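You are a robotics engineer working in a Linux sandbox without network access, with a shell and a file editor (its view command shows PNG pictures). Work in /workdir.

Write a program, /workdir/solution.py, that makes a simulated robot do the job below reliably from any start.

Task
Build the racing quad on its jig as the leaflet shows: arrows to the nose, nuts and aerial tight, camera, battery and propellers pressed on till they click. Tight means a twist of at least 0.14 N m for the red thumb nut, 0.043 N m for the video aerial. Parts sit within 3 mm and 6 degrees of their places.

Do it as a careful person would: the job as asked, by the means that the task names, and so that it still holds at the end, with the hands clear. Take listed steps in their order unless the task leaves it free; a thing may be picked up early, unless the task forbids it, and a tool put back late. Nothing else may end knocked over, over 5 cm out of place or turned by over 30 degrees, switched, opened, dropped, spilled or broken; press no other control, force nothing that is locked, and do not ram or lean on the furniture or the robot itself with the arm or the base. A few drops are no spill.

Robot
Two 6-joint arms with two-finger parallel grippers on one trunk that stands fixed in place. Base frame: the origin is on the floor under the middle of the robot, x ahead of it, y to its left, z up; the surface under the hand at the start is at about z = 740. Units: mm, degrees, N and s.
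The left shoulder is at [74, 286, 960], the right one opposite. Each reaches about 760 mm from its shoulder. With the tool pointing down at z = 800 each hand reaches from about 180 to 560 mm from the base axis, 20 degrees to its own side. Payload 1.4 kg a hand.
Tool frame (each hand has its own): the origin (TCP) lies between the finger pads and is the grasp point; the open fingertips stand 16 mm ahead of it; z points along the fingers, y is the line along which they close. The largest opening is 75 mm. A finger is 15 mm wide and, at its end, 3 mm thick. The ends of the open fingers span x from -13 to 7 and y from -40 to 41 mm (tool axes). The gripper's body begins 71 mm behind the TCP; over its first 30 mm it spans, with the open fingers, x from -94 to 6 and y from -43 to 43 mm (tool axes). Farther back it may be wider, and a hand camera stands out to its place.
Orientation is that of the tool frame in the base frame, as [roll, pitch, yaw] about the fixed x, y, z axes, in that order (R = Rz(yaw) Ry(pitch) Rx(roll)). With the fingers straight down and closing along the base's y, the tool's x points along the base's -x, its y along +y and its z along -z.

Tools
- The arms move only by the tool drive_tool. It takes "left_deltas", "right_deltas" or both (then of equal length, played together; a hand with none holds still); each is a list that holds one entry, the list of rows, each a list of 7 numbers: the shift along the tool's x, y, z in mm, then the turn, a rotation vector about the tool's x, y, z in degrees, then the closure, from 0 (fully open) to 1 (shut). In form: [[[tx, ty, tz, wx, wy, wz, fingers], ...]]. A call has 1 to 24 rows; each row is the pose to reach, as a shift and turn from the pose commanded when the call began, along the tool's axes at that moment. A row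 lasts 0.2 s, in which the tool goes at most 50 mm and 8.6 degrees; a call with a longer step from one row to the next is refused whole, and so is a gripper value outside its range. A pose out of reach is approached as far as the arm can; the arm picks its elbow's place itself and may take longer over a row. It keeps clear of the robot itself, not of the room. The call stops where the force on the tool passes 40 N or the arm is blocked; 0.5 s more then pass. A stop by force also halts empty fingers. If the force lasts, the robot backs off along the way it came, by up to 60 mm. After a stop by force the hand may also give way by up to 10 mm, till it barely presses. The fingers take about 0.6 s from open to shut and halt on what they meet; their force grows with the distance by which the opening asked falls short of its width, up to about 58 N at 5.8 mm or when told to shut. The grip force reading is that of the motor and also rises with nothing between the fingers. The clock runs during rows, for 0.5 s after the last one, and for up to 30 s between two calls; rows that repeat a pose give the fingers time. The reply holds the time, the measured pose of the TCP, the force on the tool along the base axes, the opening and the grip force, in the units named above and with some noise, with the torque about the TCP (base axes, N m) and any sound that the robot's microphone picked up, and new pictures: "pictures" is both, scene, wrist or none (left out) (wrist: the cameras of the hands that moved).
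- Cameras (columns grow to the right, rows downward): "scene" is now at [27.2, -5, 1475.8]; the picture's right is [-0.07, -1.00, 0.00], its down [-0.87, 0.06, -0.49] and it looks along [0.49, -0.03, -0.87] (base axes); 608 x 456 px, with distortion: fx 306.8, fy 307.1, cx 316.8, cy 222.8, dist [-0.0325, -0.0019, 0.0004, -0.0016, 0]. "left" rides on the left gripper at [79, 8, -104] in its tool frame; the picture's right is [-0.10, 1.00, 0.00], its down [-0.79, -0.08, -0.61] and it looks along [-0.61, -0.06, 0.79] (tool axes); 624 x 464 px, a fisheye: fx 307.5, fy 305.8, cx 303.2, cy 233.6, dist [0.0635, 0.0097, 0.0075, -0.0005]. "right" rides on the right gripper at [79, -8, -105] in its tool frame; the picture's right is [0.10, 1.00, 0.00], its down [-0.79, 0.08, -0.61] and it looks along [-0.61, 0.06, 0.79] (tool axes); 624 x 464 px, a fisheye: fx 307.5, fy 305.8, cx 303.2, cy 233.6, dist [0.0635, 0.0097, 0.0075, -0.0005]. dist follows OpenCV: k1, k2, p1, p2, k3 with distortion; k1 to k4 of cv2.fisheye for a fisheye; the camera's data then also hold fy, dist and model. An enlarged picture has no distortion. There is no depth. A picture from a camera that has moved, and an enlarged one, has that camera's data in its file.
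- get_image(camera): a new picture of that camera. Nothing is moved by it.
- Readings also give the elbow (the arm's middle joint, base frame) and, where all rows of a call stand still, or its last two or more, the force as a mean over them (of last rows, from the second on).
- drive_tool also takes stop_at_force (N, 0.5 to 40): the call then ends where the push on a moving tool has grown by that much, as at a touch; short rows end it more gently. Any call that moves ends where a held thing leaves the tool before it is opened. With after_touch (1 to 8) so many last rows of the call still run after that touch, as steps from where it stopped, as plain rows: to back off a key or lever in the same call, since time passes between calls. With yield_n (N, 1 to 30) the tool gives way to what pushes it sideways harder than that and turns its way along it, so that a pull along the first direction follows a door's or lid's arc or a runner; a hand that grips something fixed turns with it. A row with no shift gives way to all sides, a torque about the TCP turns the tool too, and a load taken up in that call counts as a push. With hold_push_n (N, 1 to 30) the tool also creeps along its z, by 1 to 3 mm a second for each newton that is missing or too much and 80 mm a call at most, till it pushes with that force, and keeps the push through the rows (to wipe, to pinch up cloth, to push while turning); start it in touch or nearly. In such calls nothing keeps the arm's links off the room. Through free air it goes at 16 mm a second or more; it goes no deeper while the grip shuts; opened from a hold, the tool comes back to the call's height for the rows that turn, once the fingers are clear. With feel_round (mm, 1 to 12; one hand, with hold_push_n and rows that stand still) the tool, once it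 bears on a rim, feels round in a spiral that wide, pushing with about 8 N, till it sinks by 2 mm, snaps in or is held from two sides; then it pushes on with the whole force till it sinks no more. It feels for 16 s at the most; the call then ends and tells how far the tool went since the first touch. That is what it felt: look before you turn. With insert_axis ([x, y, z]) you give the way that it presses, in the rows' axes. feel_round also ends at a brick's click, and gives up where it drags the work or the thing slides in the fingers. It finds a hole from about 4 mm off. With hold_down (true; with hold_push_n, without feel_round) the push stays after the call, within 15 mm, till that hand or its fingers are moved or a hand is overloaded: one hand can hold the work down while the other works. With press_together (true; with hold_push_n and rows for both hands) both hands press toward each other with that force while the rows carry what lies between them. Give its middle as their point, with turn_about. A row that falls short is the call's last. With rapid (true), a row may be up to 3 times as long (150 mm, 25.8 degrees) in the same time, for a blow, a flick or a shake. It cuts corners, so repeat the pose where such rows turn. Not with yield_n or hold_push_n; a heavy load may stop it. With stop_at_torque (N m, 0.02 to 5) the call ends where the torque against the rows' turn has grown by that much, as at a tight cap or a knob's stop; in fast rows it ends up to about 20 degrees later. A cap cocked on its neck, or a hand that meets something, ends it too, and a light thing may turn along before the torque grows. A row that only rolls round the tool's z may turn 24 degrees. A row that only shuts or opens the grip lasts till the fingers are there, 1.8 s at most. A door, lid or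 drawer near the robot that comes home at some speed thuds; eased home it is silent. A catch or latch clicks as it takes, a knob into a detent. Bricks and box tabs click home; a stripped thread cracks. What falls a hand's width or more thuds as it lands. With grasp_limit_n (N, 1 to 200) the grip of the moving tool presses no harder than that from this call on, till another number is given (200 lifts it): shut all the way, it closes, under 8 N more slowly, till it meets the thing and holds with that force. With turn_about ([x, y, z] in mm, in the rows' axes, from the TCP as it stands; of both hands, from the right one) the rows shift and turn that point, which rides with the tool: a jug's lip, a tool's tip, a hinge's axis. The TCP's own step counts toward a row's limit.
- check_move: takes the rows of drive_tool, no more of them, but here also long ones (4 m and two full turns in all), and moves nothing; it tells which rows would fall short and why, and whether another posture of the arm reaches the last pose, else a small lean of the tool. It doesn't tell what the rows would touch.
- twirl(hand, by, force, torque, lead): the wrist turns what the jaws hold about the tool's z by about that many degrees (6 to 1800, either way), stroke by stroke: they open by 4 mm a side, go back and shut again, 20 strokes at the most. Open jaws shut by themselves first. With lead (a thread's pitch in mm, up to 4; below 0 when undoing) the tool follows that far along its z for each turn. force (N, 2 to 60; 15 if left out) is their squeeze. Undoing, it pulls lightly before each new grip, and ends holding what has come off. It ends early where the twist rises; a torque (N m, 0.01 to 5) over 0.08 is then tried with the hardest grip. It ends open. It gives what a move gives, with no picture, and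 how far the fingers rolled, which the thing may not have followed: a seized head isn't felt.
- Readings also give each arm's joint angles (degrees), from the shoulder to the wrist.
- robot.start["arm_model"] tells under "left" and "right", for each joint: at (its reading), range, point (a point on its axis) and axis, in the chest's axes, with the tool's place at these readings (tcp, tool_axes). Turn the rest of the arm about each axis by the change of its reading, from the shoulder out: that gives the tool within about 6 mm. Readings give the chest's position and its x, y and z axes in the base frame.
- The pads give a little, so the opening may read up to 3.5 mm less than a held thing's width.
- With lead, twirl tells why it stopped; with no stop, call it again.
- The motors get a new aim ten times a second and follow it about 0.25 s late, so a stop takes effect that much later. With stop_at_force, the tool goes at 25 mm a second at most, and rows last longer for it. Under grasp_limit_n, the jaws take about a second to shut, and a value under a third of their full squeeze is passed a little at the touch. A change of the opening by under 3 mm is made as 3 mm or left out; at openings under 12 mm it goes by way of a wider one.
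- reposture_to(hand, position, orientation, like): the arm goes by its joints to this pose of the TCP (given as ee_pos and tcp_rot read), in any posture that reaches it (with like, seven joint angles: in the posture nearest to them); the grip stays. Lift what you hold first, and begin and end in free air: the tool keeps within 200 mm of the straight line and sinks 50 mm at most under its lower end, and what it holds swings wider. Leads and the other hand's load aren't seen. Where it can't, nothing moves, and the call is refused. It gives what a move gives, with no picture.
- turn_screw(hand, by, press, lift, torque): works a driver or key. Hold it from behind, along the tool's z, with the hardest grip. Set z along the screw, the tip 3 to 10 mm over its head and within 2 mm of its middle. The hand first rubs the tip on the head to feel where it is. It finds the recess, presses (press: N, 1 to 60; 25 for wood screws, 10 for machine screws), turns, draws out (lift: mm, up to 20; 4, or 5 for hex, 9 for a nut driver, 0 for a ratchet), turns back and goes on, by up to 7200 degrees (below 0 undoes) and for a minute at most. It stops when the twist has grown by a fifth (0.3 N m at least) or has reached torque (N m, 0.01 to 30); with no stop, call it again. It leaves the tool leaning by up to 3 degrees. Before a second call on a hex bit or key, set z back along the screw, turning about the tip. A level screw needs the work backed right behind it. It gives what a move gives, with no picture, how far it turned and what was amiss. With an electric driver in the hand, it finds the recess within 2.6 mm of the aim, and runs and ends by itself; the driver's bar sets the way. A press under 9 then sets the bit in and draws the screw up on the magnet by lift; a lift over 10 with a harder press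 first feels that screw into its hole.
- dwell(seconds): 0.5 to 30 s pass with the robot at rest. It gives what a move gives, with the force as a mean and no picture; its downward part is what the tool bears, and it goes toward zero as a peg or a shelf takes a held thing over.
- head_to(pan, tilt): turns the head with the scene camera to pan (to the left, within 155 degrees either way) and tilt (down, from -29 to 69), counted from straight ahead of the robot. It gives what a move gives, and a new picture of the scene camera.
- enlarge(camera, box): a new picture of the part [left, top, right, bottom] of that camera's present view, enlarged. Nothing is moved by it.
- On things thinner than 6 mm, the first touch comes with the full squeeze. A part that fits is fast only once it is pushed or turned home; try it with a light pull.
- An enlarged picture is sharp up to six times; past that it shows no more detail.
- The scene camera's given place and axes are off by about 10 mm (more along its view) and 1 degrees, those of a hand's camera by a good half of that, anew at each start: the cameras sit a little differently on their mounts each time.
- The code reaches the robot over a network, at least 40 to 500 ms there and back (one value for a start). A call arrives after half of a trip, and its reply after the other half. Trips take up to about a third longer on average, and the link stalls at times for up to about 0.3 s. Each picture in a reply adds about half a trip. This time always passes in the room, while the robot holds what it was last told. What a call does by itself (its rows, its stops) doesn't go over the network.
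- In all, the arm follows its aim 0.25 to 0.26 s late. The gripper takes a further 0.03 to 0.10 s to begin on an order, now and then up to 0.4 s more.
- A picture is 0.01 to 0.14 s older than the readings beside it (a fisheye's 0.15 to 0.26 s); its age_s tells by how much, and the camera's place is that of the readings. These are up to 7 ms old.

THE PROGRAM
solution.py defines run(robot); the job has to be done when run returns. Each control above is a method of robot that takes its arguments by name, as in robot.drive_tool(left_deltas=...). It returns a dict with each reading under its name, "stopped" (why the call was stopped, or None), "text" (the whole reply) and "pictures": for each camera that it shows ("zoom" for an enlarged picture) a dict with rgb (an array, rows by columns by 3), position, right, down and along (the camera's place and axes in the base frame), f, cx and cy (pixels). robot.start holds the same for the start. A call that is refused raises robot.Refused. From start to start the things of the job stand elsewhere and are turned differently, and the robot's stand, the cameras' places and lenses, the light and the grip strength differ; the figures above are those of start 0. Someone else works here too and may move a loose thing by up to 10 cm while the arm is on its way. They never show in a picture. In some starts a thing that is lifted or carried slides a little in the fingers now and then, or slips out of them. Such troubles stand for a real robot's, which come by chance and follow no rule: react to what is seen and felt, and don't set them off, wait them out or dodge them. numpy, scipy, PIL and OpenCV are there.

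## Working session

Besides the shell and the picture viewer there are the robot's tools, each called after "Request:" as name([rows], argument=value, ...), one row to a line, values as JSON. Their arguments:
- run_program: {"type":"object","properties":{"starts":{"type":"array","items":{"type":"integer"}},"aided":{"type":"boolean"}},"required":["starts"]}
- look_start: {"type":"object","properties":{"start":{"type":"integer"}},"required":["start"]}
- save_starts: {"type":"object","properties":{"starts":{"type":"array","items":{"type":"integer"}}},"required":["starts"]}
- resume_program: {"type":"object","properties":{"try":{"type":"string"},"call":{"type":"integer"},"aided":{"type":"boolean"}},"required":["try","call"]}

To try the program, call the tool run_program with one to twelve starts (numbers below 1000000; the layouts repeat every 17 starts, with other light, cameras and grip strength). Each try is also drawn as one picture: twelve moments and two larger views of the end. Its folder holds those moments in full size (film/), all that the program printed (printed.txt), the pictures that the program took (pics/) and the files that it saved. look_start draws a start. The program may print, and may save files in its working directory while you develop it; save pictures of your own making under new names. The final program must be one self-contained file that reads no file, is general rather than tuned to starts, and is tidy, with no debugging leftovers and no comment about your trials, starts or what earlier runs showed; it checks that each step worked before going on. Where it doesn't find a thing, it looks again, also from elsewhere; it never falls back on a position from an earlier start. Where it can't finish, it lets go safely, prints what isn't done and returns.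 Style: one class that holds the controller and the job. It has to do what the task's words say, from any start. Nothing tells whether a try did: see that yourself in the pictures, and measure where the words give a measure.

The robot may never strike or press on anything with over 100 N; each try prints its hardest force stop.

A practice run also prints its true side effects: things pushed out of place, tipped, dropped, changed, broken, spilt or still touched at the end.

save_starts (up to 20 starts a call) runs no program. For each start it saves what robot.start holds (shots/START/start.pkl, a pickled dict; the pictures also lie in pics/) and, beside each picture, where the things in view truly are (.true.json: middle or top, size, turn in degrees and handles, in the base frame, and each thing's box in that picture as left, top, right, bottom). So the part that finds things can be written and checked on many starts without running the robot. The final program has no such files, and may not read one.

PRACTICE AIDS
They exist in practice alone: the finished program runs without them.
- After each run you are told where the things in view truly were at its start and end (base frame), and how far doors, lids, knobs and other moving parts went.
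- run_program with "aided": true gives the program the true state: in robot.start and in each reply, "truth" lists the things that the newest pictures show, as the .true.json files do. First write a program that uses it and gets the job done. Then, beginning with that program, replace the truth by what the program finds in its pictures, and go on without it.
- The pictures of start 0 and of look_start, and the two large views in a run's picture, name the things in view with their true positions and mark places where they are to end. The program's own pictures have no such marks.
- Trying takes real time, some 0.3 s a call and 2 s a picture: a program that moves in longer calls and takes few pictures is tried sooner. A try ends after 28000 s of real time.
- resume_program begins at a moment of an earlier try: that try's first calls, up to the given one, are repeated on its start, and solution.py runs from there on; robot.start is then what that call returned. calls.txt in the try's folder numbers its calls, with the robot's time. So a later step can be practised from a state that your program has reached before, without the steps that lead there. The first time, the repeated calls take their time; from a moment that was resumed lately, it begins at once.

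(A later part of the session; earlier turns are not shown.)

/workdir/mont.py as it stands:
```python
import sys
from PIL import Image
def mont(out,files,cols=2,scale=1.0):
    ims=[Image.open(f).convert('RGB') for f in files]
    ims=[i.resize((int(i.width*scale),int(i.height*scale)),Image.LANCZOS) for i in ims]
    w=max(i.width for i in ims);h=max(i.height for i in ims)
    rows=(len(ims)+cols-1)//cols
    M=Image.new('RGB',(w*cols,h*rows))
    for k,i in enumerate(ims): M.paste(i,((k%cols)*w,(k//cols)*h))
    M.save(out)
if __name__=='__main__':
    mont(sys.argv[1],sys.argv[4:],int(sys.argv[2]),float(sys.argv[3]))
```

View /workdir/v/a.png

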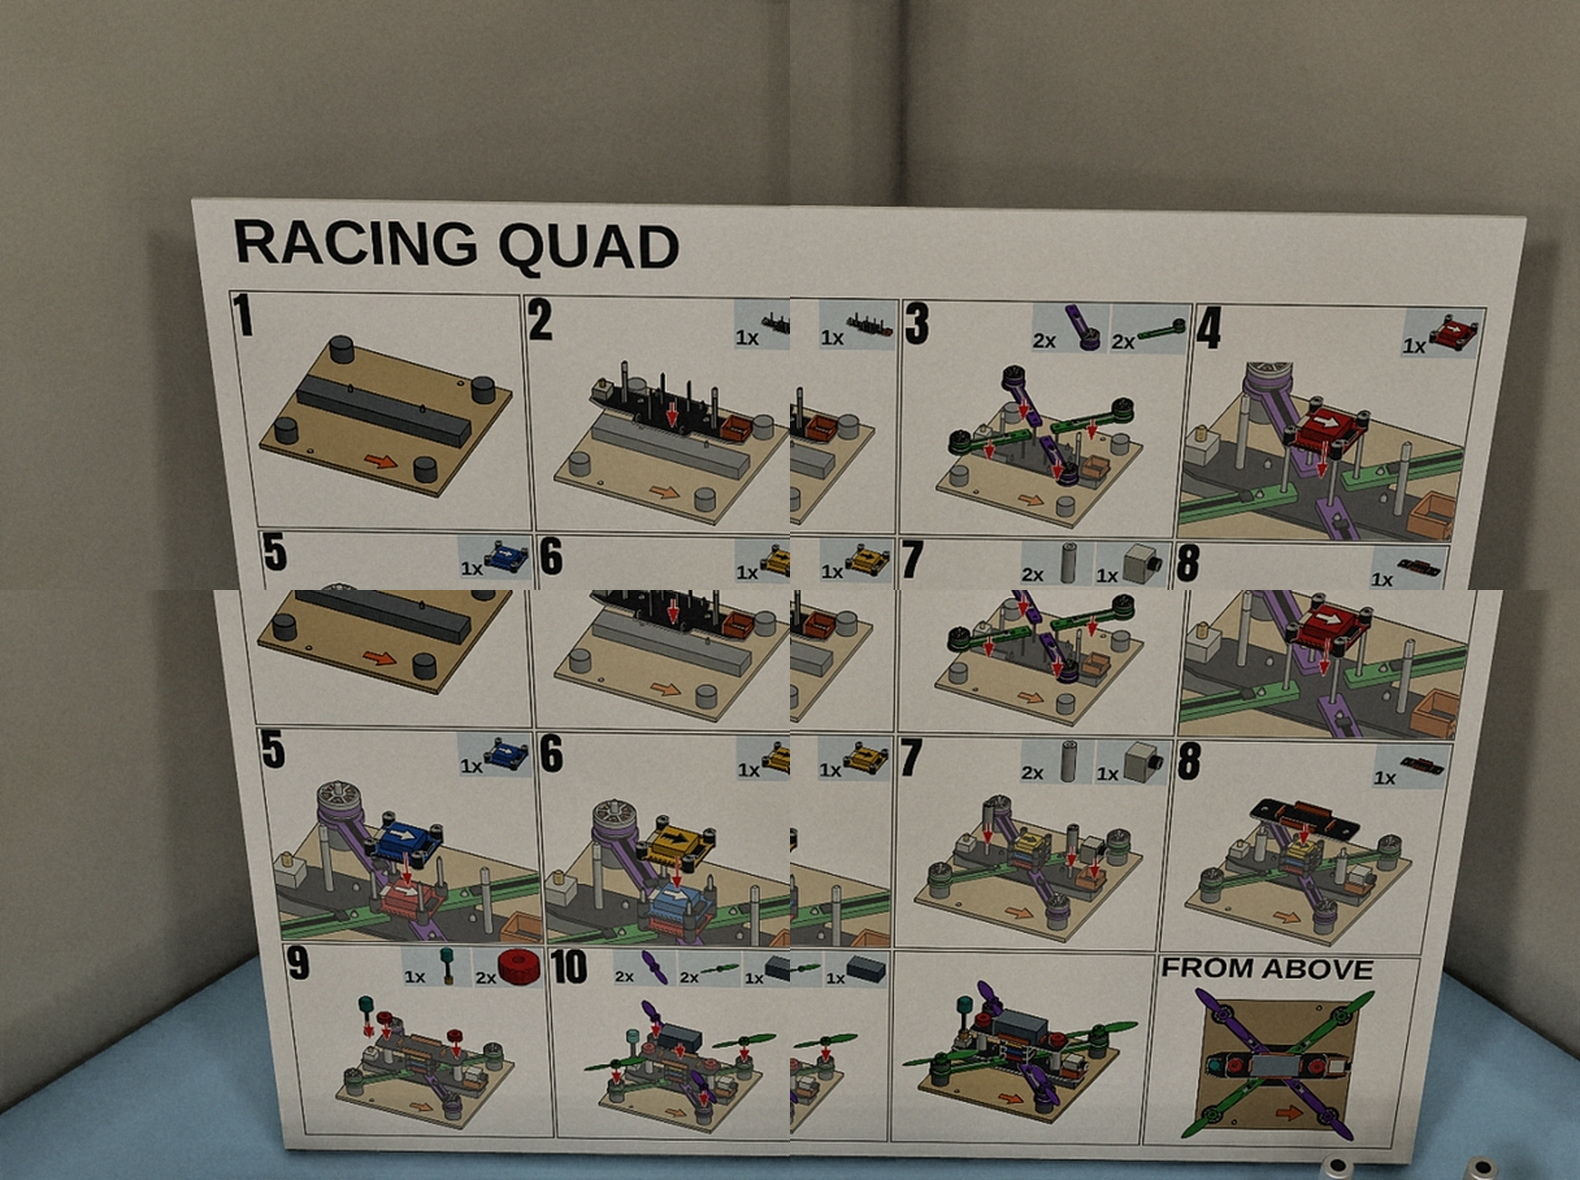

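View /workdir/v/b.png

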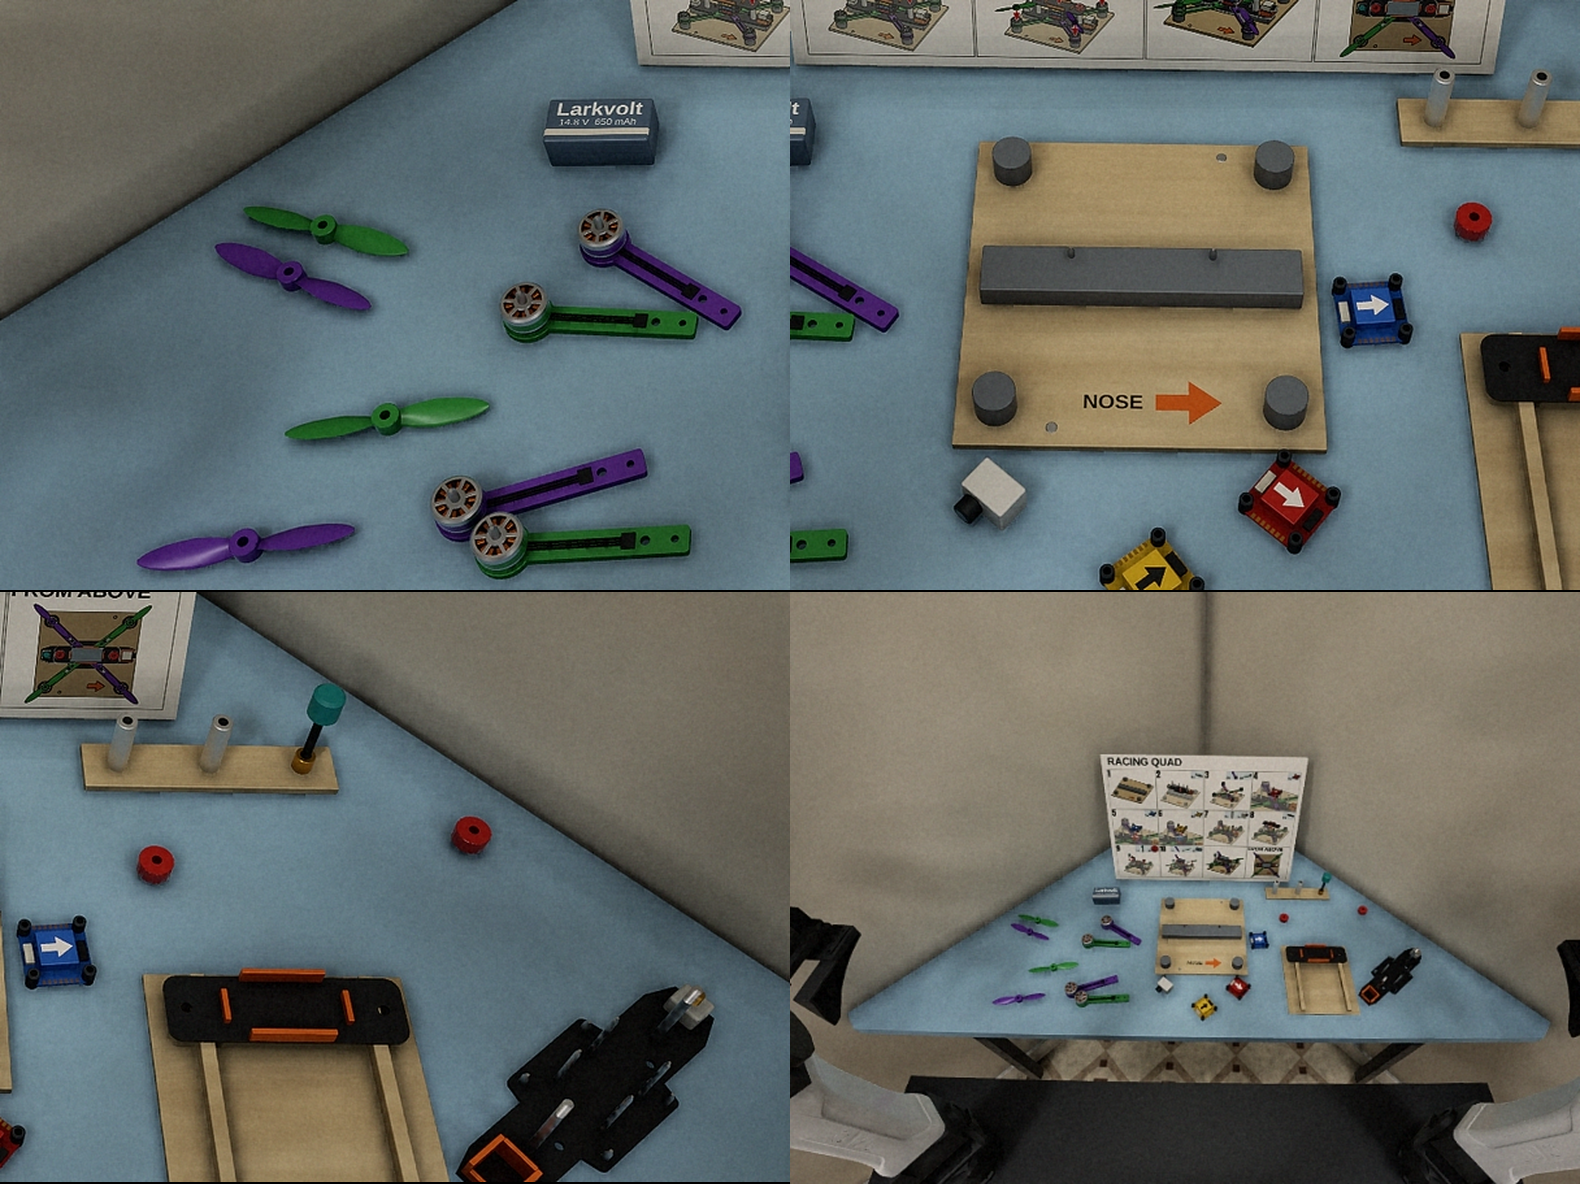

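```bash
cd /workdir; cat > solution.py <<'EOF'
import numpy as np, pickle, json, os, time
from scipy.spatial.transform import Rotation as Rot
from PIL import Image
def RR(rpy): return Rot.from_euler('xyz',rpy,degrees=True).as_matrix()
def run(robot):
    s=robot.start
    t0=time.time()
    log=[s]
    cmd={h:(np.array(s[h+'_ee_pos']),RR(s[h+'_tcp_rot'])) for h in ('left','right')}
    def rows(h,p,R,g=0):
        p0,R0=cmd[h]
        d=R0.T@(np.array(p)-p0); w=Rot.from_matrix(R0.T@R).as_rotvec(degrees=True)
        n=int(max(np.linalg.norm(d)/45,np.linalg.norm(w)/8))+1
        n=max(n,16)
        cmd[h]=(np.array(p,float),R)
        return [[list(map(float,[*(d*i/n),*(w*i/n),g])) for i in range(1,n+1)]]
    D=RR([180,0,180])
    r=robot.drive_tool(left_deltas=rows('left',[150,560,1000],D),right_deltas=rows('right',[150,-560,1000],D))
    r=robot.head_to(pan=0,tilt=52); log.append(r)
    for b in ([225,140,405,275],[120,250,300,385],[230,250,410,385],[340,250,520,385]):
        r=robot.enlarge(camera='scene',box=b); log.append(r)
    pickle.dump(log,open('log.pkl','wb'))
    print(os.getcwd(),time.time()-t0)
EOF
```

```text
(no output)
```

Request:
run_program(starts=[0,1,2,3,4,5,6,7,8,9,10,11], aided=true)

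```text
start 0: the program ran to its end; ended at 6 s after 6 calls; force stops 0; side effects: none; picture: runs/004_start0/film.png
truly, at the start (base frame, mm): bottom plate middle [394.0, -395.0, 768.0], turned 127.0 degrees; green motor arm middle [335.0, 194.0, 755.0], turned 94.0 degrees; green motor arm middle [460.0, 205.0, 755.0], turned 88.0 degrees; purple motor arm middle [363.0, 219.0, 755.0], turned 109.0 degrees; purple motor arm middle [489.0, 178.0, 755.0], turned 59.0 degrees; red speed controller board middle [363.0, -74.0, 746.0], turned -130.0 degrees; blue flight controller board middle [471.0, -124.0, 746.0], turned -85.0 degrees; yellow video transmitter board middle [321.0, -7.0, 746.0], turned -53.0 degrees; top plate middle [433.0, -240.0, 759.0], turned -90.0 degrees; spacer sleeve middle [600.0, -170.0, 767.0], turned -90.0 degrees; spacer sleeve middle [600.0, -225.0, 767.0], turned -90.0 degrees; green push-on propeller middle [514.0, 367.0, 745.0], turned -105.0 degrees; green push-on propeller middle [399.0, 305.0, 745.0], turned -80.0 degrees; purple push-on propeller middle [484.0, 378.0, 745.0], turned -112.0 degrees; purple push-on propeller middle [332.0, 357.0, 745.0], turned -80.0 degrees; red thumb nut middle [527.0, -184.0, 747.0], turned -13.0 degrees
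truly, at the end (base frame, mm): bottom plate middle [394.0, -395.0, 768.0], turned 127.0 degrees; green motor arm middle [335.0, 194.0, 755.0], turned 94.0 degrees; green motor arm middle [460.0, 205.0, 755.0], turned 88.0 degrees; purple motor arm middle [363.0, 219.0, 755.0], turned 109.0 degrees; purple motor arm middle [489.0, 178.0, 755.0], turned 59.0 degrees; red speed controller board middle [363.0, -74.0, 746.0], turned -130.0 degrees; blue flight controller board middle [471.0, -124.0, 746.0], turned -85.0 degrees; yellow video transmitter board middle [321.0, -7.0, 746.0], turned -53.0 degrees; top plate middle [433.0, -240.0, 759.0], turned -90.0 degrees; spacer sleeve middle [600.0, -170.0, 767.0], turned -90.0 degrees; spacer sleeve middle [600.0, -225.0, 767.0], turned -90.0 degrees; green push-on propeller middle [514.0, 367.0, 745.0], turned -105.0 degrees; green push-on propeller middle [399.0, 305.0, 745.0], turned -80.0 degrees; purple push-on propeller middle [484.0, 378.0, 745.0], turned -112.0 degrees; purple push-on propeller middle [332.0, 357.0, 745.0], turned -80.0 degrees; red thumb nut middle [527.0, -184.0, 747.0], turned -13.0 degrees
/workdir/runs/004_start0 16.530766248703003

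start 1: the program ran to its end; ended at 8 s after 6 calls; force stops 0; side effects: none; picture: runs/004_start1/film.png
truly, at the start (base frame, mm): bottom plate middle [515.0, -353.0, 777.0], turned -137.0 degrees; green motor arm middle [376.0, 136.0, 755.0], turned -84.0 degrees; green motor arm middle [496.0, 203.0, 755.0], turned 118.0 degrees; purple motor arm middle [422.0, 240.0, 755.0], turned 90.0 degrees; purple motor arm middle [542.0, 240.0, 755.0], turned 90.0 degrees; red speed controller board middle [590.0, -368.0, 746.0], turned 139.0 degrees; blue flight controller board middle [556.0, -304.0, 746.0], turned -7.0 degrees; yellow video transmitter board middle [568.0, -202.0, 746.0], turned -126.0 degrees; top plate middle [468.0, -205.0, 759.0], turned -90.0 degrees; spacer sleeve middle [635.0, -135.0, 767.0], turned -90.0 degrees; spacer sleeve middle [635.0, -190.0, 767.0], turned -90.0 degrees; green push-on propeller middle [552.0, 412.0, 745.0], turned -91.0 degrees; green push-on propeller middle [470.0, 355.0, 745.0], turned -66.0 degrees; purple push-on propeller middle [391.0, 340.0, 745.0], turned -114.0 degrees; purple push-on propeller middle [379.0, 441.0, 745.0], turned 36.0 degrees; red thumb nut middle [347.0, -9.0, 747.0], turned 146.0 degrees
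truly, at the end (base frame, mm): bottom plate middle [515.0, -353.0, 777.0], turned -137.0 degrees; green motor arm middle [376.0, 136.0, 755.0], turned -84.0 degrees; green motor arm middle [496.0, 203.0, 755.0], turned 118.0 degrees; purple motor arm middle [422.0, 240.0, 755.0], turned 90.0 degrees; purple motor arm middle [542.0, 240.0, 755.0], turned 90.0 degrees; red speed controller board middle [590.0, -368.0, 746.0], turned 139.0 degrees; blue flight controller board middle [556.0, -304.0, 746.0], turned -7.0 degrees; yellow video transmitter board middle [568.0, -202.0, 746.0], turned -126.0 degrees; top plate middle [468.0, -205.0, 759.0], turned -90.0 degrees; spacer sleeve middle [635.0, -135.0, 767.0], turned -90.0 degrees; spacer sleeve middle [635.0, -190.0, 767.0], turned -90.0 degrees; green push-on propeller middle [552.0, 412.0, 745.0], turned -91.0 degrees; green push-on propeller middle [470.0, 355.0, 745.0], turned -66.0 degrees; purple push-on propeller middle [391.0, 340.0, 745.0], turned -114.0 degrees; purple push-on propeller middle [379.0, 441.0, 745.0], turned 36.0 degrees; red thumb nut middle [347.0, -9.0, 747.0], turned 146.0 degrees
/workdir/runs/004_start1 16.946379899978638

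start 2: the program ran to its end; ended at 8 s after 6 calls; force stops 0; side effects: none; picture: runs/004_start2/film.png
truly, at the start (base frame, mm): bottom plate middle [313.0, -135.0, 782.0], turned -90.0 degrees; green motor arm middle [314.0, 187.0, 755.0], turned 100.0 degrees; green motor arm middle [443.0, 321.0, 755.0], turned 98.0 degrees; purple motor arm middle [374.0, 274.0, 755.0], turned 90.0 degrees; purple motor arm middle [472.0, 311.0, 755.0], turned 90.0 degrees; red speed controller board middle [350.0, -19.0, 746.0], turned -171.0 degrees; blue flight controller board middle [517.0, -94.0, 746.0], turned 144.0 degrees; yellow video transmitter board middle [297.0, 51.0, 746.0], turned 58.0 degrees; top plate middle [398.0, -134.0, 759.0], turned -90.0 degrees; spacer sleeve middle [565.0, -64.0, 767.0], turned -90.0 degrees; spacer sleeve middle [565.0, -119.0, 767.0], turned -90.0 degrees; green push-on propeller middle [473.0, 451.0, 745.0], turned -96.0 degrees; green push-on propeller middle [329.0, 355.0, 745.0], turned -157.0 degrees; purple push-on propeller middle [389.0, 485.0, 745.0], turned -103.0 degrees; purple push-on propeller middle [318.0, 512.0, 745.0], turned 52.0 degrees; red thumb nut middle [476.0, -218.0, 747.0], turned -81.0 degrees
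truly, at the end (base frame, mm): bottom plate middle [313.0, -135.0, 782.0], turned -90.0 degrees; green motor arm middle [314.0, 187.0, 755.0], turned 100.0 degrees; green motor arm middle [443.0, 321.0, 755.0], turned 98.0 degrees; purple motor arm middle [374.0, 274.0, 755.0], turned 90.0 degrees; purple motor arm middle [472.0, 311.0, 755.0], turned 90.0 degrees; red speed controller board middle [350.0, -19.0, 746.0], turned -171.0 degrees; blue flight controller board middle [517.0, -94.0, 746.0], turned 144.0 degrees; yellow video transmitter board middle [297.0, 51.0, 746.0], turned 58.0 degrees; top plate middle [398.0, -134.0, 759.0], turned -90.0 degrees; spacer sleeve middle [565.0, -64.0, 767.0], turned -90.0 degrees; spacer sleeve middle [565.0, -119.0, 767.0], turned -90.0 degrees; green push-on propeller middle [473.0, 451.0, 745.0], turned -96.0 degrees; green push-on propeller middle [329.0, 355.0, 745.0], turned -157.0 degrees; purple push-on propeller middle [389.0, 485.0, 745.0], turned -103.0 degrees; purple push-on propeller middle [318.0, 512.0, 745.0], turned 52.0 degrees; red thumb nut middle [476.0, -218.0, 747.0], turned -81.0 degrees
/workdir/runs/004_start2 22.480920791625977

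start 3: the program ran to its end; ended at 8 s after 6 calls; force stops 0; side effects: none; picture: runs/004_start3/film.png
truly, at the start (base frame, mm): bottom plate middle [313.0, -206.0, 782.0], turned -90.0 degrees; green motor arm middle [310.0, 36.0, 755.0], turned -135.0 degrees; green motor arm middle [401.0, 223.0, 755.0], turned 109.0 degrees; purple motor arm middle [352.0, 219.0, 755.0], turned 89.0 degrees; purple motor arm middle [472.0, 240.0, 755.0], turned 90.0 degrees; red speed controller board middle [391.0, -369.0, 746.0], turned -160.0 degrees; blue flight controller board middle [324.0, -30.0, 746.0], turned -113.0 degrees; yellow video transmitter board middle [481.0, -145.0, 746.0], turned 48.0 degrees; top plate middle [398.0, -205.0, 759.0], turned -90.0 degrees; spacer sleeve middle [565.0, -135.0, 767.0], turned -90.0 degrees; spacer sleeve middle [565.0, -190.0, 767.0], turned -90.0 degrees; green push-on propeller middle [454.0, 363.0, 745.0], turned -103.0 degrees; green push-on propeller middle [306.0, 352.0, 745.0], turned -70.0 degrees; purple push-on propeller middle [426.0, 372.0, 745.0], turned -89.0 degrees; purple push-on propeller middle [333.0, 429.0, 745.0], turned -102.0 degrees; red thumb nut middle [269.0, -339.0, 747.0], turned 157.0 degrees
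truly, at the end (base frame, mm): bottom plate middle [313.0, -206.0, 782.0], turned -90.0 degrees; green motor arm middle [310.0, 36.0, 755.0], turned -135.0 degrees; green motor arm middle [401.0, 223.0, 755.0], turned 109.0 degrees; purple motor arm middle [352.0, 219.0, 755.0], turned 89.0 degrees; purple motor arm middle [472.0, 240.0, 755.0], turned 90.0 degrees; red speed controller board middle [391.0, -369.0, 746.0], turned -160.0 degrees; blue flight controller board middle [324.0, -30.0, 746.0], turned -113.0 degrees; yellow video transmitter board middle [481.0, -145.0, 746.0], turned 48.0 degrees; top plate middle [398.0, -205.0, 759.0], turned -90.0 degrees; spacer sleeve middle [565.0, -135.0, 767.0], turned -90.0 degrees; spacer sleeve middle [565.0, -190.0, 767.0], turned -90.0 degrees; green push-on propeller middle [454.0, 363.0, 745.0], turned -103.0 degrees; green push-on propeller middle [306.0, 352.0, 745.0], turned -70.0 degrees; purple push-on propeller middle [426.0, 372.0, 745.0], turned -89.0 degrees; purple push-on propeller middle [333.0, 429.0, 745.0], turned -102.0 degrees; red thumb nut middle [269.0, -339.0, 747.0], turned 157.0 degrees
/workdir/runs/004_start3 15.844672918319702

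start 4: the program ran to its end; ended at 7 s after 6 calls; force stops 0; side effects: none; picture: runs/004_start4/film.png
truly, at the start (base frame, mm): bottom plate middle [348.0, -171.0, 782.0], turned -90.0 degrees; green motor arm middle [368.0, 110.0, 755.0], turned -105.0 degrees; green motor arm middle [425.0, 275.0, 755.0], turned 97.0 degrees; purple motor arm middle [372.0, 274.0, 755.0], turned 89.0 degrees; purple motor arm middle [490.0, 247.0, 755.0], turned 81.0 degrees; red speed controller board middle [311.0, -20.0, 746.0], turned 43.0 degrees; blue flight controller board middle [502.0, -297.0, 746.0], turned -20.0 degrees; yellow video transmitter board middle [489.0, -61.0, 746.0], turned -85.0 degrees; top plate middle [433.0, -169.0, 759.0], turned -90.0 degrees; spacer sleeve middle [600.0, -99.0, 767.0], turned -90.0 degrees; spacer sleeve middle [600.0, -154.0, 767.0], turned -90.0 degrees; green push-on propeller middle [521.0, 408.0, 745.0], turned -106.0 degrees; green push-on propeller middle [346.0, 422.0, 745.0], turned -103.0 degrees; purple push-on propeller middle [464.0, 451.0, 745.0], turned -56.0 degrees; purple push-on propeller middle [321.0, 411.0, 745.0], turned -81.0 degrees; red thumb nut middle [569.0, -181.0, 747.0], turned 177.0 degrees
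truly, at the end (base frame, mm): bottom plate middle [348.0, -171.0, 782.0], turned -90.0 degrees; green motor arm middle [368.0, 110.0, 755.0], turned -105.0 degrees; green motor arm middle [425.0, 275.0, 755.0], turned 97.0 degrees; purple motor arm middle [372.0, 274.0, 755.0], turned 89.0 degrees; purple motor arm middle [490.0, 247.0, 755.0], turned 81.0 degrees; red speed controller board middle [311.0, -20.0, 746.0], turned 43.0 degrees; blue flight controller board middle [502.0, -297.0, 746.0], turned -20.0 degrees; yellow video transmitter board middle [489.0, -61.0, 746.0], turned -85.0 degrees; top plate middle [433.0, -169.0, 759.0], turned -90.0 degrees; spacer sleeve middle [600.0, -99.0, 767.0], turned -90.0 degrees; spacer sleeve middle [600.0, -154.0, 767.0], turned -90.0 degrees; green push-on propeller middle [521.0, 408.0, 745.0], turned -106.0 degrees; green push-on propeller middle [346.0, 422.0, 745.0], turned -103.0 degrees; purple push-on propeller middle [464.0, 451.0, 745.0], turned -56.0 degrees; purple push-on propeller middle [321.0, 411.0, 745.0], turned -81.0 degrees; red thumb nut middle [569.0, -181.0, 747.0], turned 177.0 degrees
/workdir/runs/004_start4 13.246330976486206

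start 5: the program ran to its end; ended at 7 s after 6 calls; force stops 0; side effects: none; picture: runs/004_start5/film.png
truly, at the start (base frame, mm): bottom plate middle [338.0, -336.0, 777.0], turned 141.0 degrees; green motor arm middle [267.0, 221.0, 755.0], turned 66.0 degrees; green motor arm middle [411.0, 251.0, 755.0], turned 84.0 degrees; purple motor arm middle [316.0, 276.0, 755.0], turned 90.0 degrees; purple motor arm middle [450.0, 275.0, 755.0], turned 112.0 degrees; red speed controller board middle [337.0, -291.0, 746.0], turned 122.0 degrees; blue flight controller board middle [464.0, -236.0, 746.0], turned -65.0 degrees; yellow video transmitter board middle [288.0, 43.0, 746.0], turned -95.0 degrees; top plate middle [362.0, -169.0, 759.0], turned -90.0 degrees; spacer sleeve middle [529.0, -99.0, 767.0], turned -90.0 degrees; spacer sleeve middle [529.0, -154.0, 767.0], turned -90.0 degrees; green push-on propeller middle [459.0, 475.0, 745.0], turned 95.0 degrees; green push-on propeller middle [286.0, 446.0, 745.0], turned -85.0 degrees; purple push-on propeller middle [366.0, 429.0, 745.0], turned -80.0 degrees; purple push-on propeller middle [251.0, 419.0, 745.0], turned -78.0 degrees; red thumb nut middle [463.0, -325.0, 747.0], turned -19.0 degrees
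truly, at the end (base frame, mm): bottom plate middle [338.0, -336.0, 777.0], turned 141.0 degrees; green motor arm middle [267.0, 221.0, 755.0], turned 66.0 degrees; green motor arm middle [411.0, 251.0, 755.0], turned 84.0 degrees; purple motor arm middle [316.0, 276.0, 755.0], turned 90.0 degrees; purple motor arm middle [450.0, 275.0, 755.0], turned 112.0 degrees; red speed controller board middle [337.0, -291.0, 746.0], turned 122.0 degrees; blue flight controller board middle [464.0, -236.0, 746.0], turned -65.0 degrees; yellow video transmitter board middle [288.0, 43.0, 746.0], turned -95.0 degrees; top plate middle [362.0, -169.0, 759.0], turned -90.0 degrees; spacer sleeve middle [529.0, -99.0, 767.0], turned -90.0 degrees; spacer sleeve middle [529.0, -154.0, 767.0], turned -90.0 degrees; green push-on propeller middle [459.0, 475.0, 745.0], turned 95.0 degrees; green push-on propeller middle [286.0, 446.0, 745.0], turned -85.0 degrees; purple push-on propeller middle [366.0, 429.0, 745.0], turned -80.0 degrees; purple push-on propeller middle [251.0, 419.0, 745.0], turned -78.0 degrees; red thumb nut middle [463.0, -325.0, 747.0], turned -19.0 degrees
/workdir/runs/004_start5 16.630980491638184

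start 6: the program ran to its end; ended at 6 s after 6 calls; force stops 0; side effects: none; picture: runs/004_start6/film.png
truly, at the start (base frame, mm): bottom plate middle [285.0, -185.0, 778.0], turned -44.0 degrees; green motor arm middle [277.0, 222.0, 755.0], turned 69.0 degrees; green motor arm middle [359.0, 345.0, 755.0], turned 99.0 degrees; purple motor arm middle [296.0, 367.0, 755.0], turned 107.0 degrees; purple motor arm middle [433.0, 349.0, 755.0], turned 121.0 degrees; red speed controller board middle [287.0, 74.0, 746.0], turned -21.0 degrees; blue flight controller board middle [323.0, 12.0, 746.0], turned -60.0 degrees; yellow video transmitter board middle [258.0, -265.0, 746.0], turned -126.0 degrees; top plate middle [362.0, -99.0, 759.0], turned -90.0 degrees; spacer sleeve middle [529.0, -28.0, 767.0], turned -90.0 degrees; spacer sleeve middle [529.0, -83.0, 767.0], turned -90.0 degrees; green push-on propeller middle [435.0, 514.0, 745.0], turned -90.0 degrees; green push-on propeller middle [317.0, 486.0, 745.0], turned -92.0 degrees; purple push-on propeller middle [383.0, 499.0, 745.0], turned -80.0 degrees; purple push-on propeller middle [260.0, 493.0, 745.0], turned -89.0 degrees; red thumb nut middle [391.0, 35.0, 747.0], turned 96.0 degrees
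truly, at the end (base frame, mm): bottom plate middle [285.0, -185.0, 778.0], turned -44.0 degrees; green motor arm middle [277.0, 222.0, 755.0], turned 69.0 degrees; green motor arm middle [359.0, 345.0, 755.0], turned 99.0 degrees; purple motor arm middle [296.0, 367.0, 755.0], turned 107.0 degrees; purple motor arm middle [433.0, 349.0, 755.0], turned 121.0 degrees; red speed controller board middle [287.0, 74.0, 746.0], turned -21.0 degrees; blue flight controller board middle [323.0, 12.0, 746.0], turned -60.0 degrees; yellow video transmitter board middle [258.0, -265.0, 746.0], turned -126.0 degrees; top plate middle [362.0, -99.0, 759.0], turned -90.0 degrees; spacer sleeve middle [529.0, -28.0, 767.0], turned -90.0 degrees; spacer sleeve middle [529.0, -83.0, 767.0], turned -90.0 degrees; green push-on propeller middle [435.0, 514.0, 745.0], turned -90.0 degrees; green push-on propeller middle [317.0, 486.0, 745.0], turned -92.0 degrees; purple push-on propeller middle [383.0, 499.0, 745.0], turned -80.0 degrees; purple push-on propeller middle [260.0, 493.0, 745.0], turned -89.0 degrees; red thumb nut middle [391.0, 35.0, 747.0], turned 96.0 degrees
/workdir/runs/004_start6 15.40693473815918

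start 7: the program ran to its end; ended at 7 s after 6 calls; force stops 0; side effects: none; picture: runs/004_start7/film.png
truly, at the start (base frame, mm): bottom plate middle [344.0, -408.0, 768.0], turned 127.0 degrees; green motor arm middle [252.0, 175.0, 755.0], turned 98.0 degrees; green motor arm middle [382.0, 206.0, 755.0], turned 86.0 degrees; purple motor arm middle [333.0, 230.0, 755.0], turned 59.0 degrees; purple motor arm middle [431.0, 175.0, 755.0], turned 97.0 degrees; red speed controller board middle [234.0, -165.0, 747.0], turned -135.0 degrees; blue flight controller board middle [420.0, -323.0, 746.0], turned 115.0 degrees; yellow video transmitter board middle [476.0, -186.0, 746.0], turned 70.0 degrees; top plate middle [362.0, -240.0, 759.0], turned -90.0 degrees; spacer sleeve middle [529.0, -170.0, 767.0], turned -90.0 degrees; spacer sleeve middle [529.0, -225.0, 767.0], turned -90.0 degrees; green push-on propeller middle [508.0, 385.0, 745.0], turned -33.0 degrees; green push-on propeller middle [313.0, 354.0, 745.0], turned -105.0 degrees; purple push-on propeller middle [404.0, 359.0, 745.0], turned -101.0 degrees; purple push-on propeller middle [284.0, 396.0, 745.0], turned -87.0 degrees; red thumb nut middle [298.0, -3.0, 747.0], turned 87.0 degrees
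truly, at the end (base frame, mm): bottom plate middle [344.0, -408.0, 768.0], turned 127.0 degrees; green motor arm middle [252.0, 175.0, 755.0], turned 98.0 degrees; green motor arm middle [382.0, 206.0, 755.0], turned 86.0 degrees; purple motor arm middle [333.0, 230.0, 755.0], turned 59.0 degrees; purple motor arm middle [431.0, 175.0, 755.0], turned 97.0 degrees; red speed controller board middle [234.0, -165.0, 747.0], turned -135.0 degrees; blue flight controller board middle [420.0, -323.0, 746.0], turned 115.0 degrees; yellow video transmitter board middle [476.0, -186.0, 746.0], turned 70.0 degrees; top plate middle [362.0, -240.0, 759.0], turned -90.0 degrees; spacer sleeve middle [529.0, -170.0, 767.0], turned -90.0 degrees; spacer sleeve middle [529.0, -225.0, 767.0], turned -90.0 degrees; green push-on propeller middle [508.0, 385.0, 745.0], turned -33.0 degrees; green push-on propeller middle [313.0, 354.0, 745.0], turned -105.0 degrees; purple push-on propeller middle [404.0, 359.0, 745.0], turned -101.0 degrees; purple push-on propeller middle [284.0, 396.0, 745.0], turned -87.0 degrees; red thumb nut middle [298.0, -3.0, 747.0], turned 87.0 degrees
/workdir/runs/004_start7 18.58089327812195

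start 8: the program ran to its end; ended at 7 s after 6 calls; force stops 0; side effects: none; picture: runs/004_start8/film.png
truly, at the start (base frame, mm): bottom plate middle [313.0, -135.0, 782.0], turned -90.0 degrees; green motor arm middle [325.0, 157.0, 755.0], turned 110.0 degrees; green motor arm middle [409.0, 274.0, 755.0], turned 106.0 degrees; purple motor arm middle [357.0, 275.0, 755.0], turned 76.0 degrees; purple motor arm middle [453.0, 343.0, 755.0], turned 89.0 degrees; red speed controller board middle [323.0, -291.0, 746.0], turned -132.0 degrees; blue flight controller board middle [516.0, -233.0, 746.0], turned -120.0 degrees; yellow video transmitter board middle [488.0, -74.0, 746.0], turned -10.0 degrees; top plate middle [398.0, -134.0, 759.0], turned -90.0 degrees; spacer sleeve middle [565.0, -64.0, 767.0], turned -90.0 degrees; spacer sleeve middle [565.0, -119.0, 767.0], turned -90.0 degrees; green push-on propeller middle [544.0, 415.0, 745.0], turned -131.0 degrees; green push-on propeller middle [349.0, 462.0, 745.0], turned -81.0 degrees; purple push-on propeller middle [433.0, 484.0, 745.0], turned -58.0 degrees; purple push-on propeller middle [302.0, 379.0, 745.0], turned -85.0 degrees; red thumb nut middle [294.0, 42.0, 747.0], turned 112.0 degrees
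truly, at the end (base frame, mm): bottom plate middle [313.0, -135.0, 782.0], turned -90.0 degrees; green motor arm middle [325.0, 157.0, 755.0], turned 110.0 degrees; green motor arm middle [409.0, 274.0, 755.0], turned 106.0 degrees; purple motor arm middle [357.0, 275.0, 755.0], turned 76.0 degrees; purple motor arm middle [453.0, 343.0, 755.0], turned 89.0 degrees; red speed controller board middle [323.0, -291.0, 746.0], turned -132.0 degrees; blue flight controller board middle [516.0, -233.0, 746.0], turned -120.0 degrees; yellow video transmitter board middle [488.0, -74.0, 746.0], turned -10.0 degrees; top plate middle [398.0, -134.0, 759.0], turned -90.0 degrees; spacer sleeve middle [565.0, -64.0, 767.0], turned -90.0 degrees; spacer sleeve middle [565.0, -119.0, 767.0], turned -90.0 degrees; green push-on propeller middle [544.0, 415.0, 745.0], turned -131.0 degrees; green push-on propeller middle [349.0, 462.0, 745.0], turned -81.0 degrees; purple push-on propeller middle [433.0, 484.0, 745.0], turned -58.0 degrees; purple push-on propeller middle [302.0, 379.0, 745.0], turned -85.0 degrees; red thumb nut middle [294.0, 42.0, 747.0], turned 112.0 degrees
/workdir/runs/004_start8 22.250240325927734

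start 9: the program ran to its end; ended at 6 s after 6 calls; force stops 0; side effects: none; picture: runs/004_start9/film.png
truly, at the start (base frame, mm): bottom plate middle [242.0, -206.0, 782.0], turned -90.0 degrees; green motor arm middle [217.0, 253.0, 755.0], turned 89.0 degrees; green motor arm middle [306.0, 203.0, 755.0], turned 77.0 degrees; purple motor arm middle [224.0, 4.0, 755.0], turned 173.0 degrees; purple motor arm middle [401.0, 240.0, 755.0], turned 90.0 degrees; red speed controller board middle [392.0, -265.0, 746.0], turned -58.0 degrees; blue flight controller board middle [325.0, -344.0, 746.0], turned 56.0 degrees; yellow video transmitter board middle [199.0, -86.0, 746.0], turned 31.0 degrees; top plate middle [327.0, -205.0, 759.0], turned -90.0 degrees; spacer sleeve middle [494.0, -135.0, 767.0], turned -90.0 degrees; spacer sleeve middle [494.0, -190.0, 767.0], turned -90.0 degrees; green push-on propeller middle [367.0, 386.0, 745.0], turned -96.0 degrees; green push-on propeller middle [247.0, 113.0, 745.0], turned 117.0 degrees; purple push-on propeller middle [348.0, 361.0, 745.0], turned -103.0 degrees; purple push-on propeller middle [299.0, 442.0, 745.0], turned -162.0 degrees; red thumb nut middle [265.0, -367.0, 747.0], turned 29.0 degrees
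truly, at the end (base frame, mm): bottom plate middle [242.0, -206.0, 782.0], turned -90.0 degrees; green motor arm middle [217.0, 253.0, 755.0], turned 89.0 degrees; green motor arm middle [306.0, 203.0, 755.0], turned 77.0 degrees; purple motor arm middle [224.0, 4.0, 755.0], turned 173.0 degrees; purple motor arm middle [401.0, 240.0, 755.0], turned 90.0 degrees; red speed controller board middle [392.0, -265.0, 746.0], turned -58.0 degrees; blue flight controller board middle [325.0, -344.0, 746.0], turned 56.0 degrees; yellow video transmitter board middle [199.0, -86.0, 746.0], turned 31.0 degrees; top plate middle [327.0, -205.0, 759.0], turned -90.0 degrees; spacer sleeve middle [494.0, -135.0, 767.0], turned -90.0 degrees; spacer sleeve middle [494.0, -190.0, 767.0], turned -90.0 degrees; green push-on propeller middle [367.0, 386.0, 745.0], turned -96.0 degrees; green push-on propeller middle [247.0, 113.0, 745.0], turned 117.0 degrees; purple push-on propeller middle [348.0, 361.0, 745.0], turned -103.0 degrees; purple push-on propeller middle [299.0, 442.0, 745.0], turned -162.0 degrees; red thumb nut middle [265.0, -367.0, 747.0], turned 29.0 degrees
/workdir/runs/004_start9 14.192428827285767

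start 10: the program ran to its end; ended at 6 s after 6 calls; force stops 0; side effects: none; picture: runs/004_start10/film.png
truly, at the start (base frame, mm): bottom plate middle [379.0, 32.0, 772.0], turned 51.0 degrees; green motor arm middle [356.0, 109.0, 755.0], turned -143.0 degrees; green motor arm middle [502.0, 226.0, 755.0], turned 94.0 degrees; purple motor arm middle [380.0, 224.0, 755.0], turned 120.0 degrees; purple motor arm middle [538.0, 221.0, 755.0], turned 91.0 degrees; red speed controller board middle [549.0, -117.0, 746.0], turned -95.0 degrees; blue flight controller board middle [350.0, -91.0, 746.0], turned 83.0 degrees; yellow video transmitter board middle [568.0, -352.0, 746.0], turned 0.0 degrees; top plate middle [468.0, -205.0, 759.0], turned -90.0 degrees; spacer sleeve middle [635.0, -135.0, 767.0], turned -90.0 degrees; spacer sleeve middle [635.0, -190.0, 767.0], turned -90.0 degrees; green push-on propeller middle [522.0, 361.0, 745.0], turned -98.0 degrees; green push-on propeller middle [407.0, 415.0, 745.0], turned -75.0 degrees; purple push-on propeller middle [489.0, 396.0, 745.0], turned -88.0 degrees; purple push-on propeller middle [404.0, 325.0, 745.0], turned -73.0 degrees; red thumb nut middle [395.0, -364.0, 747.0], turned 179.0 degrees
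truly, at the end (base frame, mm): bottom plate middle [379.0, 32.0, 772.0], turned 51.0 degrees; green motor arm middle [356.0, 109.0, 755.0], turned -143.0 degrees; green motor arm middle [502.0, 226.0, 755.0], turned 94.0 degrees; purple motor arm middle [380.0, 224.0, 755.0], turned 120.0 degrees; purple motor arm middle [538.0, 221.0, 755.0], turned 91.0 degrees; red speed controller board middle [549.0, -117.0, 746.0], turned -95.0 degrees; blue flight controller board middle [350.0, -91.0, 746.0], turned 83.0 degrees; yellow video transmitter board middle [568.0, -352.0, 746.0], turned 0.0 degrees; top plate middle [468.0, -205.0, 759.0], turned -90.0 degrees; spacer sleeve middle [635.0, -135.0, 767.0], turned -90.0 degrees; spacer sleeve middle [635.0, -190.0, 767.0], turned -90.0 degrees; green push-on propeller middle [522.0, 361.0, 745.0], turned -98.0 degrees; green push-on propeller middle [407.0, 415.0, 745.0], turned -75.0 degrees; purple push-on propeller middle [489.0, 396.0, 745.0], turned -88.0 degrees; purple push-on propeller middle [404.0, 325.0, 745.0], turned -73.0 degrees; red thumb nut middle [395.0, -364.0, 747.0], turned 179.0 degrees
/workdir/runs/004_start10 15.201054334640503

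start 11: the program ran to its end; ended at 6 s after 6 calls; force stops 0; side effects: none; picture: runs/004_start11/film.png
truly, at the start (base frame, mm): bottom plate middle [313.0, -65.0, 782.0], turned -90.0 degrees; green motor arm middle [315.0, 289.0, 755.0], turned 104.0 degrees; green motor arm middle [416.0, 397.0, 755.0], turned 93.0 degrees; purple motor arm middle [369.0, 400.0, 755.0], turned 86.0 degrees; purple motor arm middle [470.0, 364.0, 755.0], turned 91.0 degrees; red speed controller board middle [370.0, 55.0, 746.0], turned 132.0 degrees; blue flight controller board middle [460.0, -167.0, 746.0], turned 163.0 degrees; yellow video transmitter board middle [292.0, 124.0, 746.0], turned -161.0 degrees; top plate middle [398.0, -63.0, 759.0], turned -90.0 degrees; spacer sleeve middle [565.0, 7.0, 767.0], turned -90.0 degrees; spacer sleeve middle [565.0, -48.0, 767.0], turned -90.0 degrees; green push-on propeller middle [473.0, 522.0, 745.0], turned -96.0 degrees; green push-on propeller middle [323.0, 555.0, 745.0], turned -85.0 degrees; purple push-on propeller middle [444.0, 584.0, 745.0], turned 50.0 degrees; purple push-on propeller middle [287.0, 512.0, 745.0], turned -110.0 degrees; red thumb nut middle [428.0, 74.0, 748.0], turned 162.0 degrees
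truly, at the end (base frame, mm): bottom plate middle [313.0, -65.0, 782.0], turned -90.0 degrees; green motor arm middle [315.0, 289.0, 755.0], turned 104.0 degrees; green motor arm middle [416.0, 397.0, 755.0], turned 93.0 degrees; purple motor arm middle [369.0, 400.0, 755.0], turned 86.0 degrees; purple motor arm middle [470.0, 364.0, 755.0], turned 91.0 degrees; red speed controller board middle [370.0, 55.0, 746.0], turned 132.0 degrees; blue flight controller board middle [460.0, -167.0, 746.0], turned 163.0 degrees; yellow video transmitter board middle [292.0, 124.0, 746.0], turned -161.0 degrees; top plate middle [398.0, -63.0, 759.0], turned -90.0 degrees; spacer sleeve middle [565.0, 7.0, 767.0], turned -90.0 degrees; spacer sleeve middle [565.0, -48.0, 767.0], turned -90.0 degrees; green push-on propeller middle [473.0, 522.0, 745.0], turned -96.0 degrees; green push-on propeller middle [323.0, 555.0, 745.0], turned -85.0 degrees; purple push-on propeller middle [444.0, 584.0, 745.0], turned 50.0 degrees; purple push-on propeller middle [287.0, 512.0, 745.0], turned -110.0 degrees; red thumb nut middle [428.0, 74.0, 748.0], turned 162.0 degrees
/workdir/runs/004_start11 18.22441077232361
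```

```bash
cd /workdir; ls runs runs/*start11
```

```text
runs:
002_start1
003_start0
004_start0
004_start1
004_start10
004_start11
004_start2
004_start3
004_start4
004_start5
004_start6
004_start7
004_start8
004_start9

runs/004_start11:
calls.txt
film
film.png
log.pkl
pics
printed.txt
solution.py
```

```bash
cd /workdir; ls -l --time-style=full-iso runs/004_start*/log.pkl runs/004_start*/solution.py | awk '{print $7,$9}'; ls runs/004_start0/pics; python3 - <<'EOF'
from PIL import Image
M=Image.new('RGB',(3*640,4*360))
for k in range(12):
    im=Image.open(f'runs/004_start{k}/pics/001_scene.png').crop((90,170,490,395)).resize((640,360),Image.LANCZOS)
    M.paste(im,((k%3)*640,(k//3)*360))
M.save('v/a.png')
EOF
python3 mont.py v/b.png 4 0.8 runs/004_start{0,1,2,3,4,5,6,7,8,9,10,11}/pics/002_zoom.png
```

```text
02:47:14.091223829 runs/004_start0/log.pkl
02:46:56.667855952 runs/004_start0/solution.py
02:46:18.609923150 runs/004_start1/log.pkl
02:46:00.690938458 runs/004_start1/solution.py
02:46:17.683221767 runs/004_start10/log.pkl
02:46:01.465179712 runs/004_start10/solution.py
02:47:17.787223964 runs/004_start11/log.pkl
02:46:58.745343328 runs/004_start11/solution.py
02:47:25.487332124 runs/004_start2/log.pkl
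02:47:02.112074587 runs/004_start2/solution.py
02:48:10.931245395 runs/004_start3/log.pkl
02:47:54.143879426 runs/004_start3/solution.py
02:48:07.387225777 runs/004_start4/log.pkl
02:47:53.184530993 runs/004_start4/solution.py
02:46:19.632884229 runs/004_start5/log.pkl
02:46:02.159221200 runs/004_start5/solution.py
02:48:12.622425475 runs/004_start6/log.pkl
02:47:56.215084313 runs/004_start6/solution.py
02:46:22.811634570 runs/004_start7/log.pkl
02:46:03.410823926 runs/004_start7/solution.py
02:47:24.567224212 runs/004_start8/log.pkl
02:47:01.389383600 runs/004_start8/solution.py
02:48:07.115225767 runs/004_start9/log.pkl
02:47:51.851974463 runs/004_start9/solution.py
000_left.json
000_left.png
000_right.json
000_right.png
000_scene.json
000_scene.png
002_scene.json
002_scene.png
003_zoom.json
003_zoom.png
004_zoom.json
004_zoom.png
005_zoom.json
005_zoom.png
006_zoom.json
006_zoom.pngTraceback (most recent call last):
  File "<stdin>", line 4, in <module>
    fp = builtins.open(filename, "rb")
FileNotFoundError: [Errno 2] No such file or directory: 'runs/004_start0/pics/001_scene.png'
Traceback (most recent call last):
  File "/workdir/mont.py", line 12, in <module>
    mont(sys.argv[1],sys.argv[4:],int(sys.argv[2]),float(sys.argv[3]))
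    ~~~~^^^^^^^^^^^^^^^^^^^^^^^^^^^^^^^^^^^^^^^^^^^^^^^^^^^^^^^^^^^^^^
  File "/workdir/mont.py", line 4, in mont
    ims=[Image.open(f).convert('RGB') for f in files]
         ~~~~~~~~~~^^^
FileNotFoundError: [Errno 2] No such file or directory: 'runs/004_start0/pics/002_zoom.png'
```

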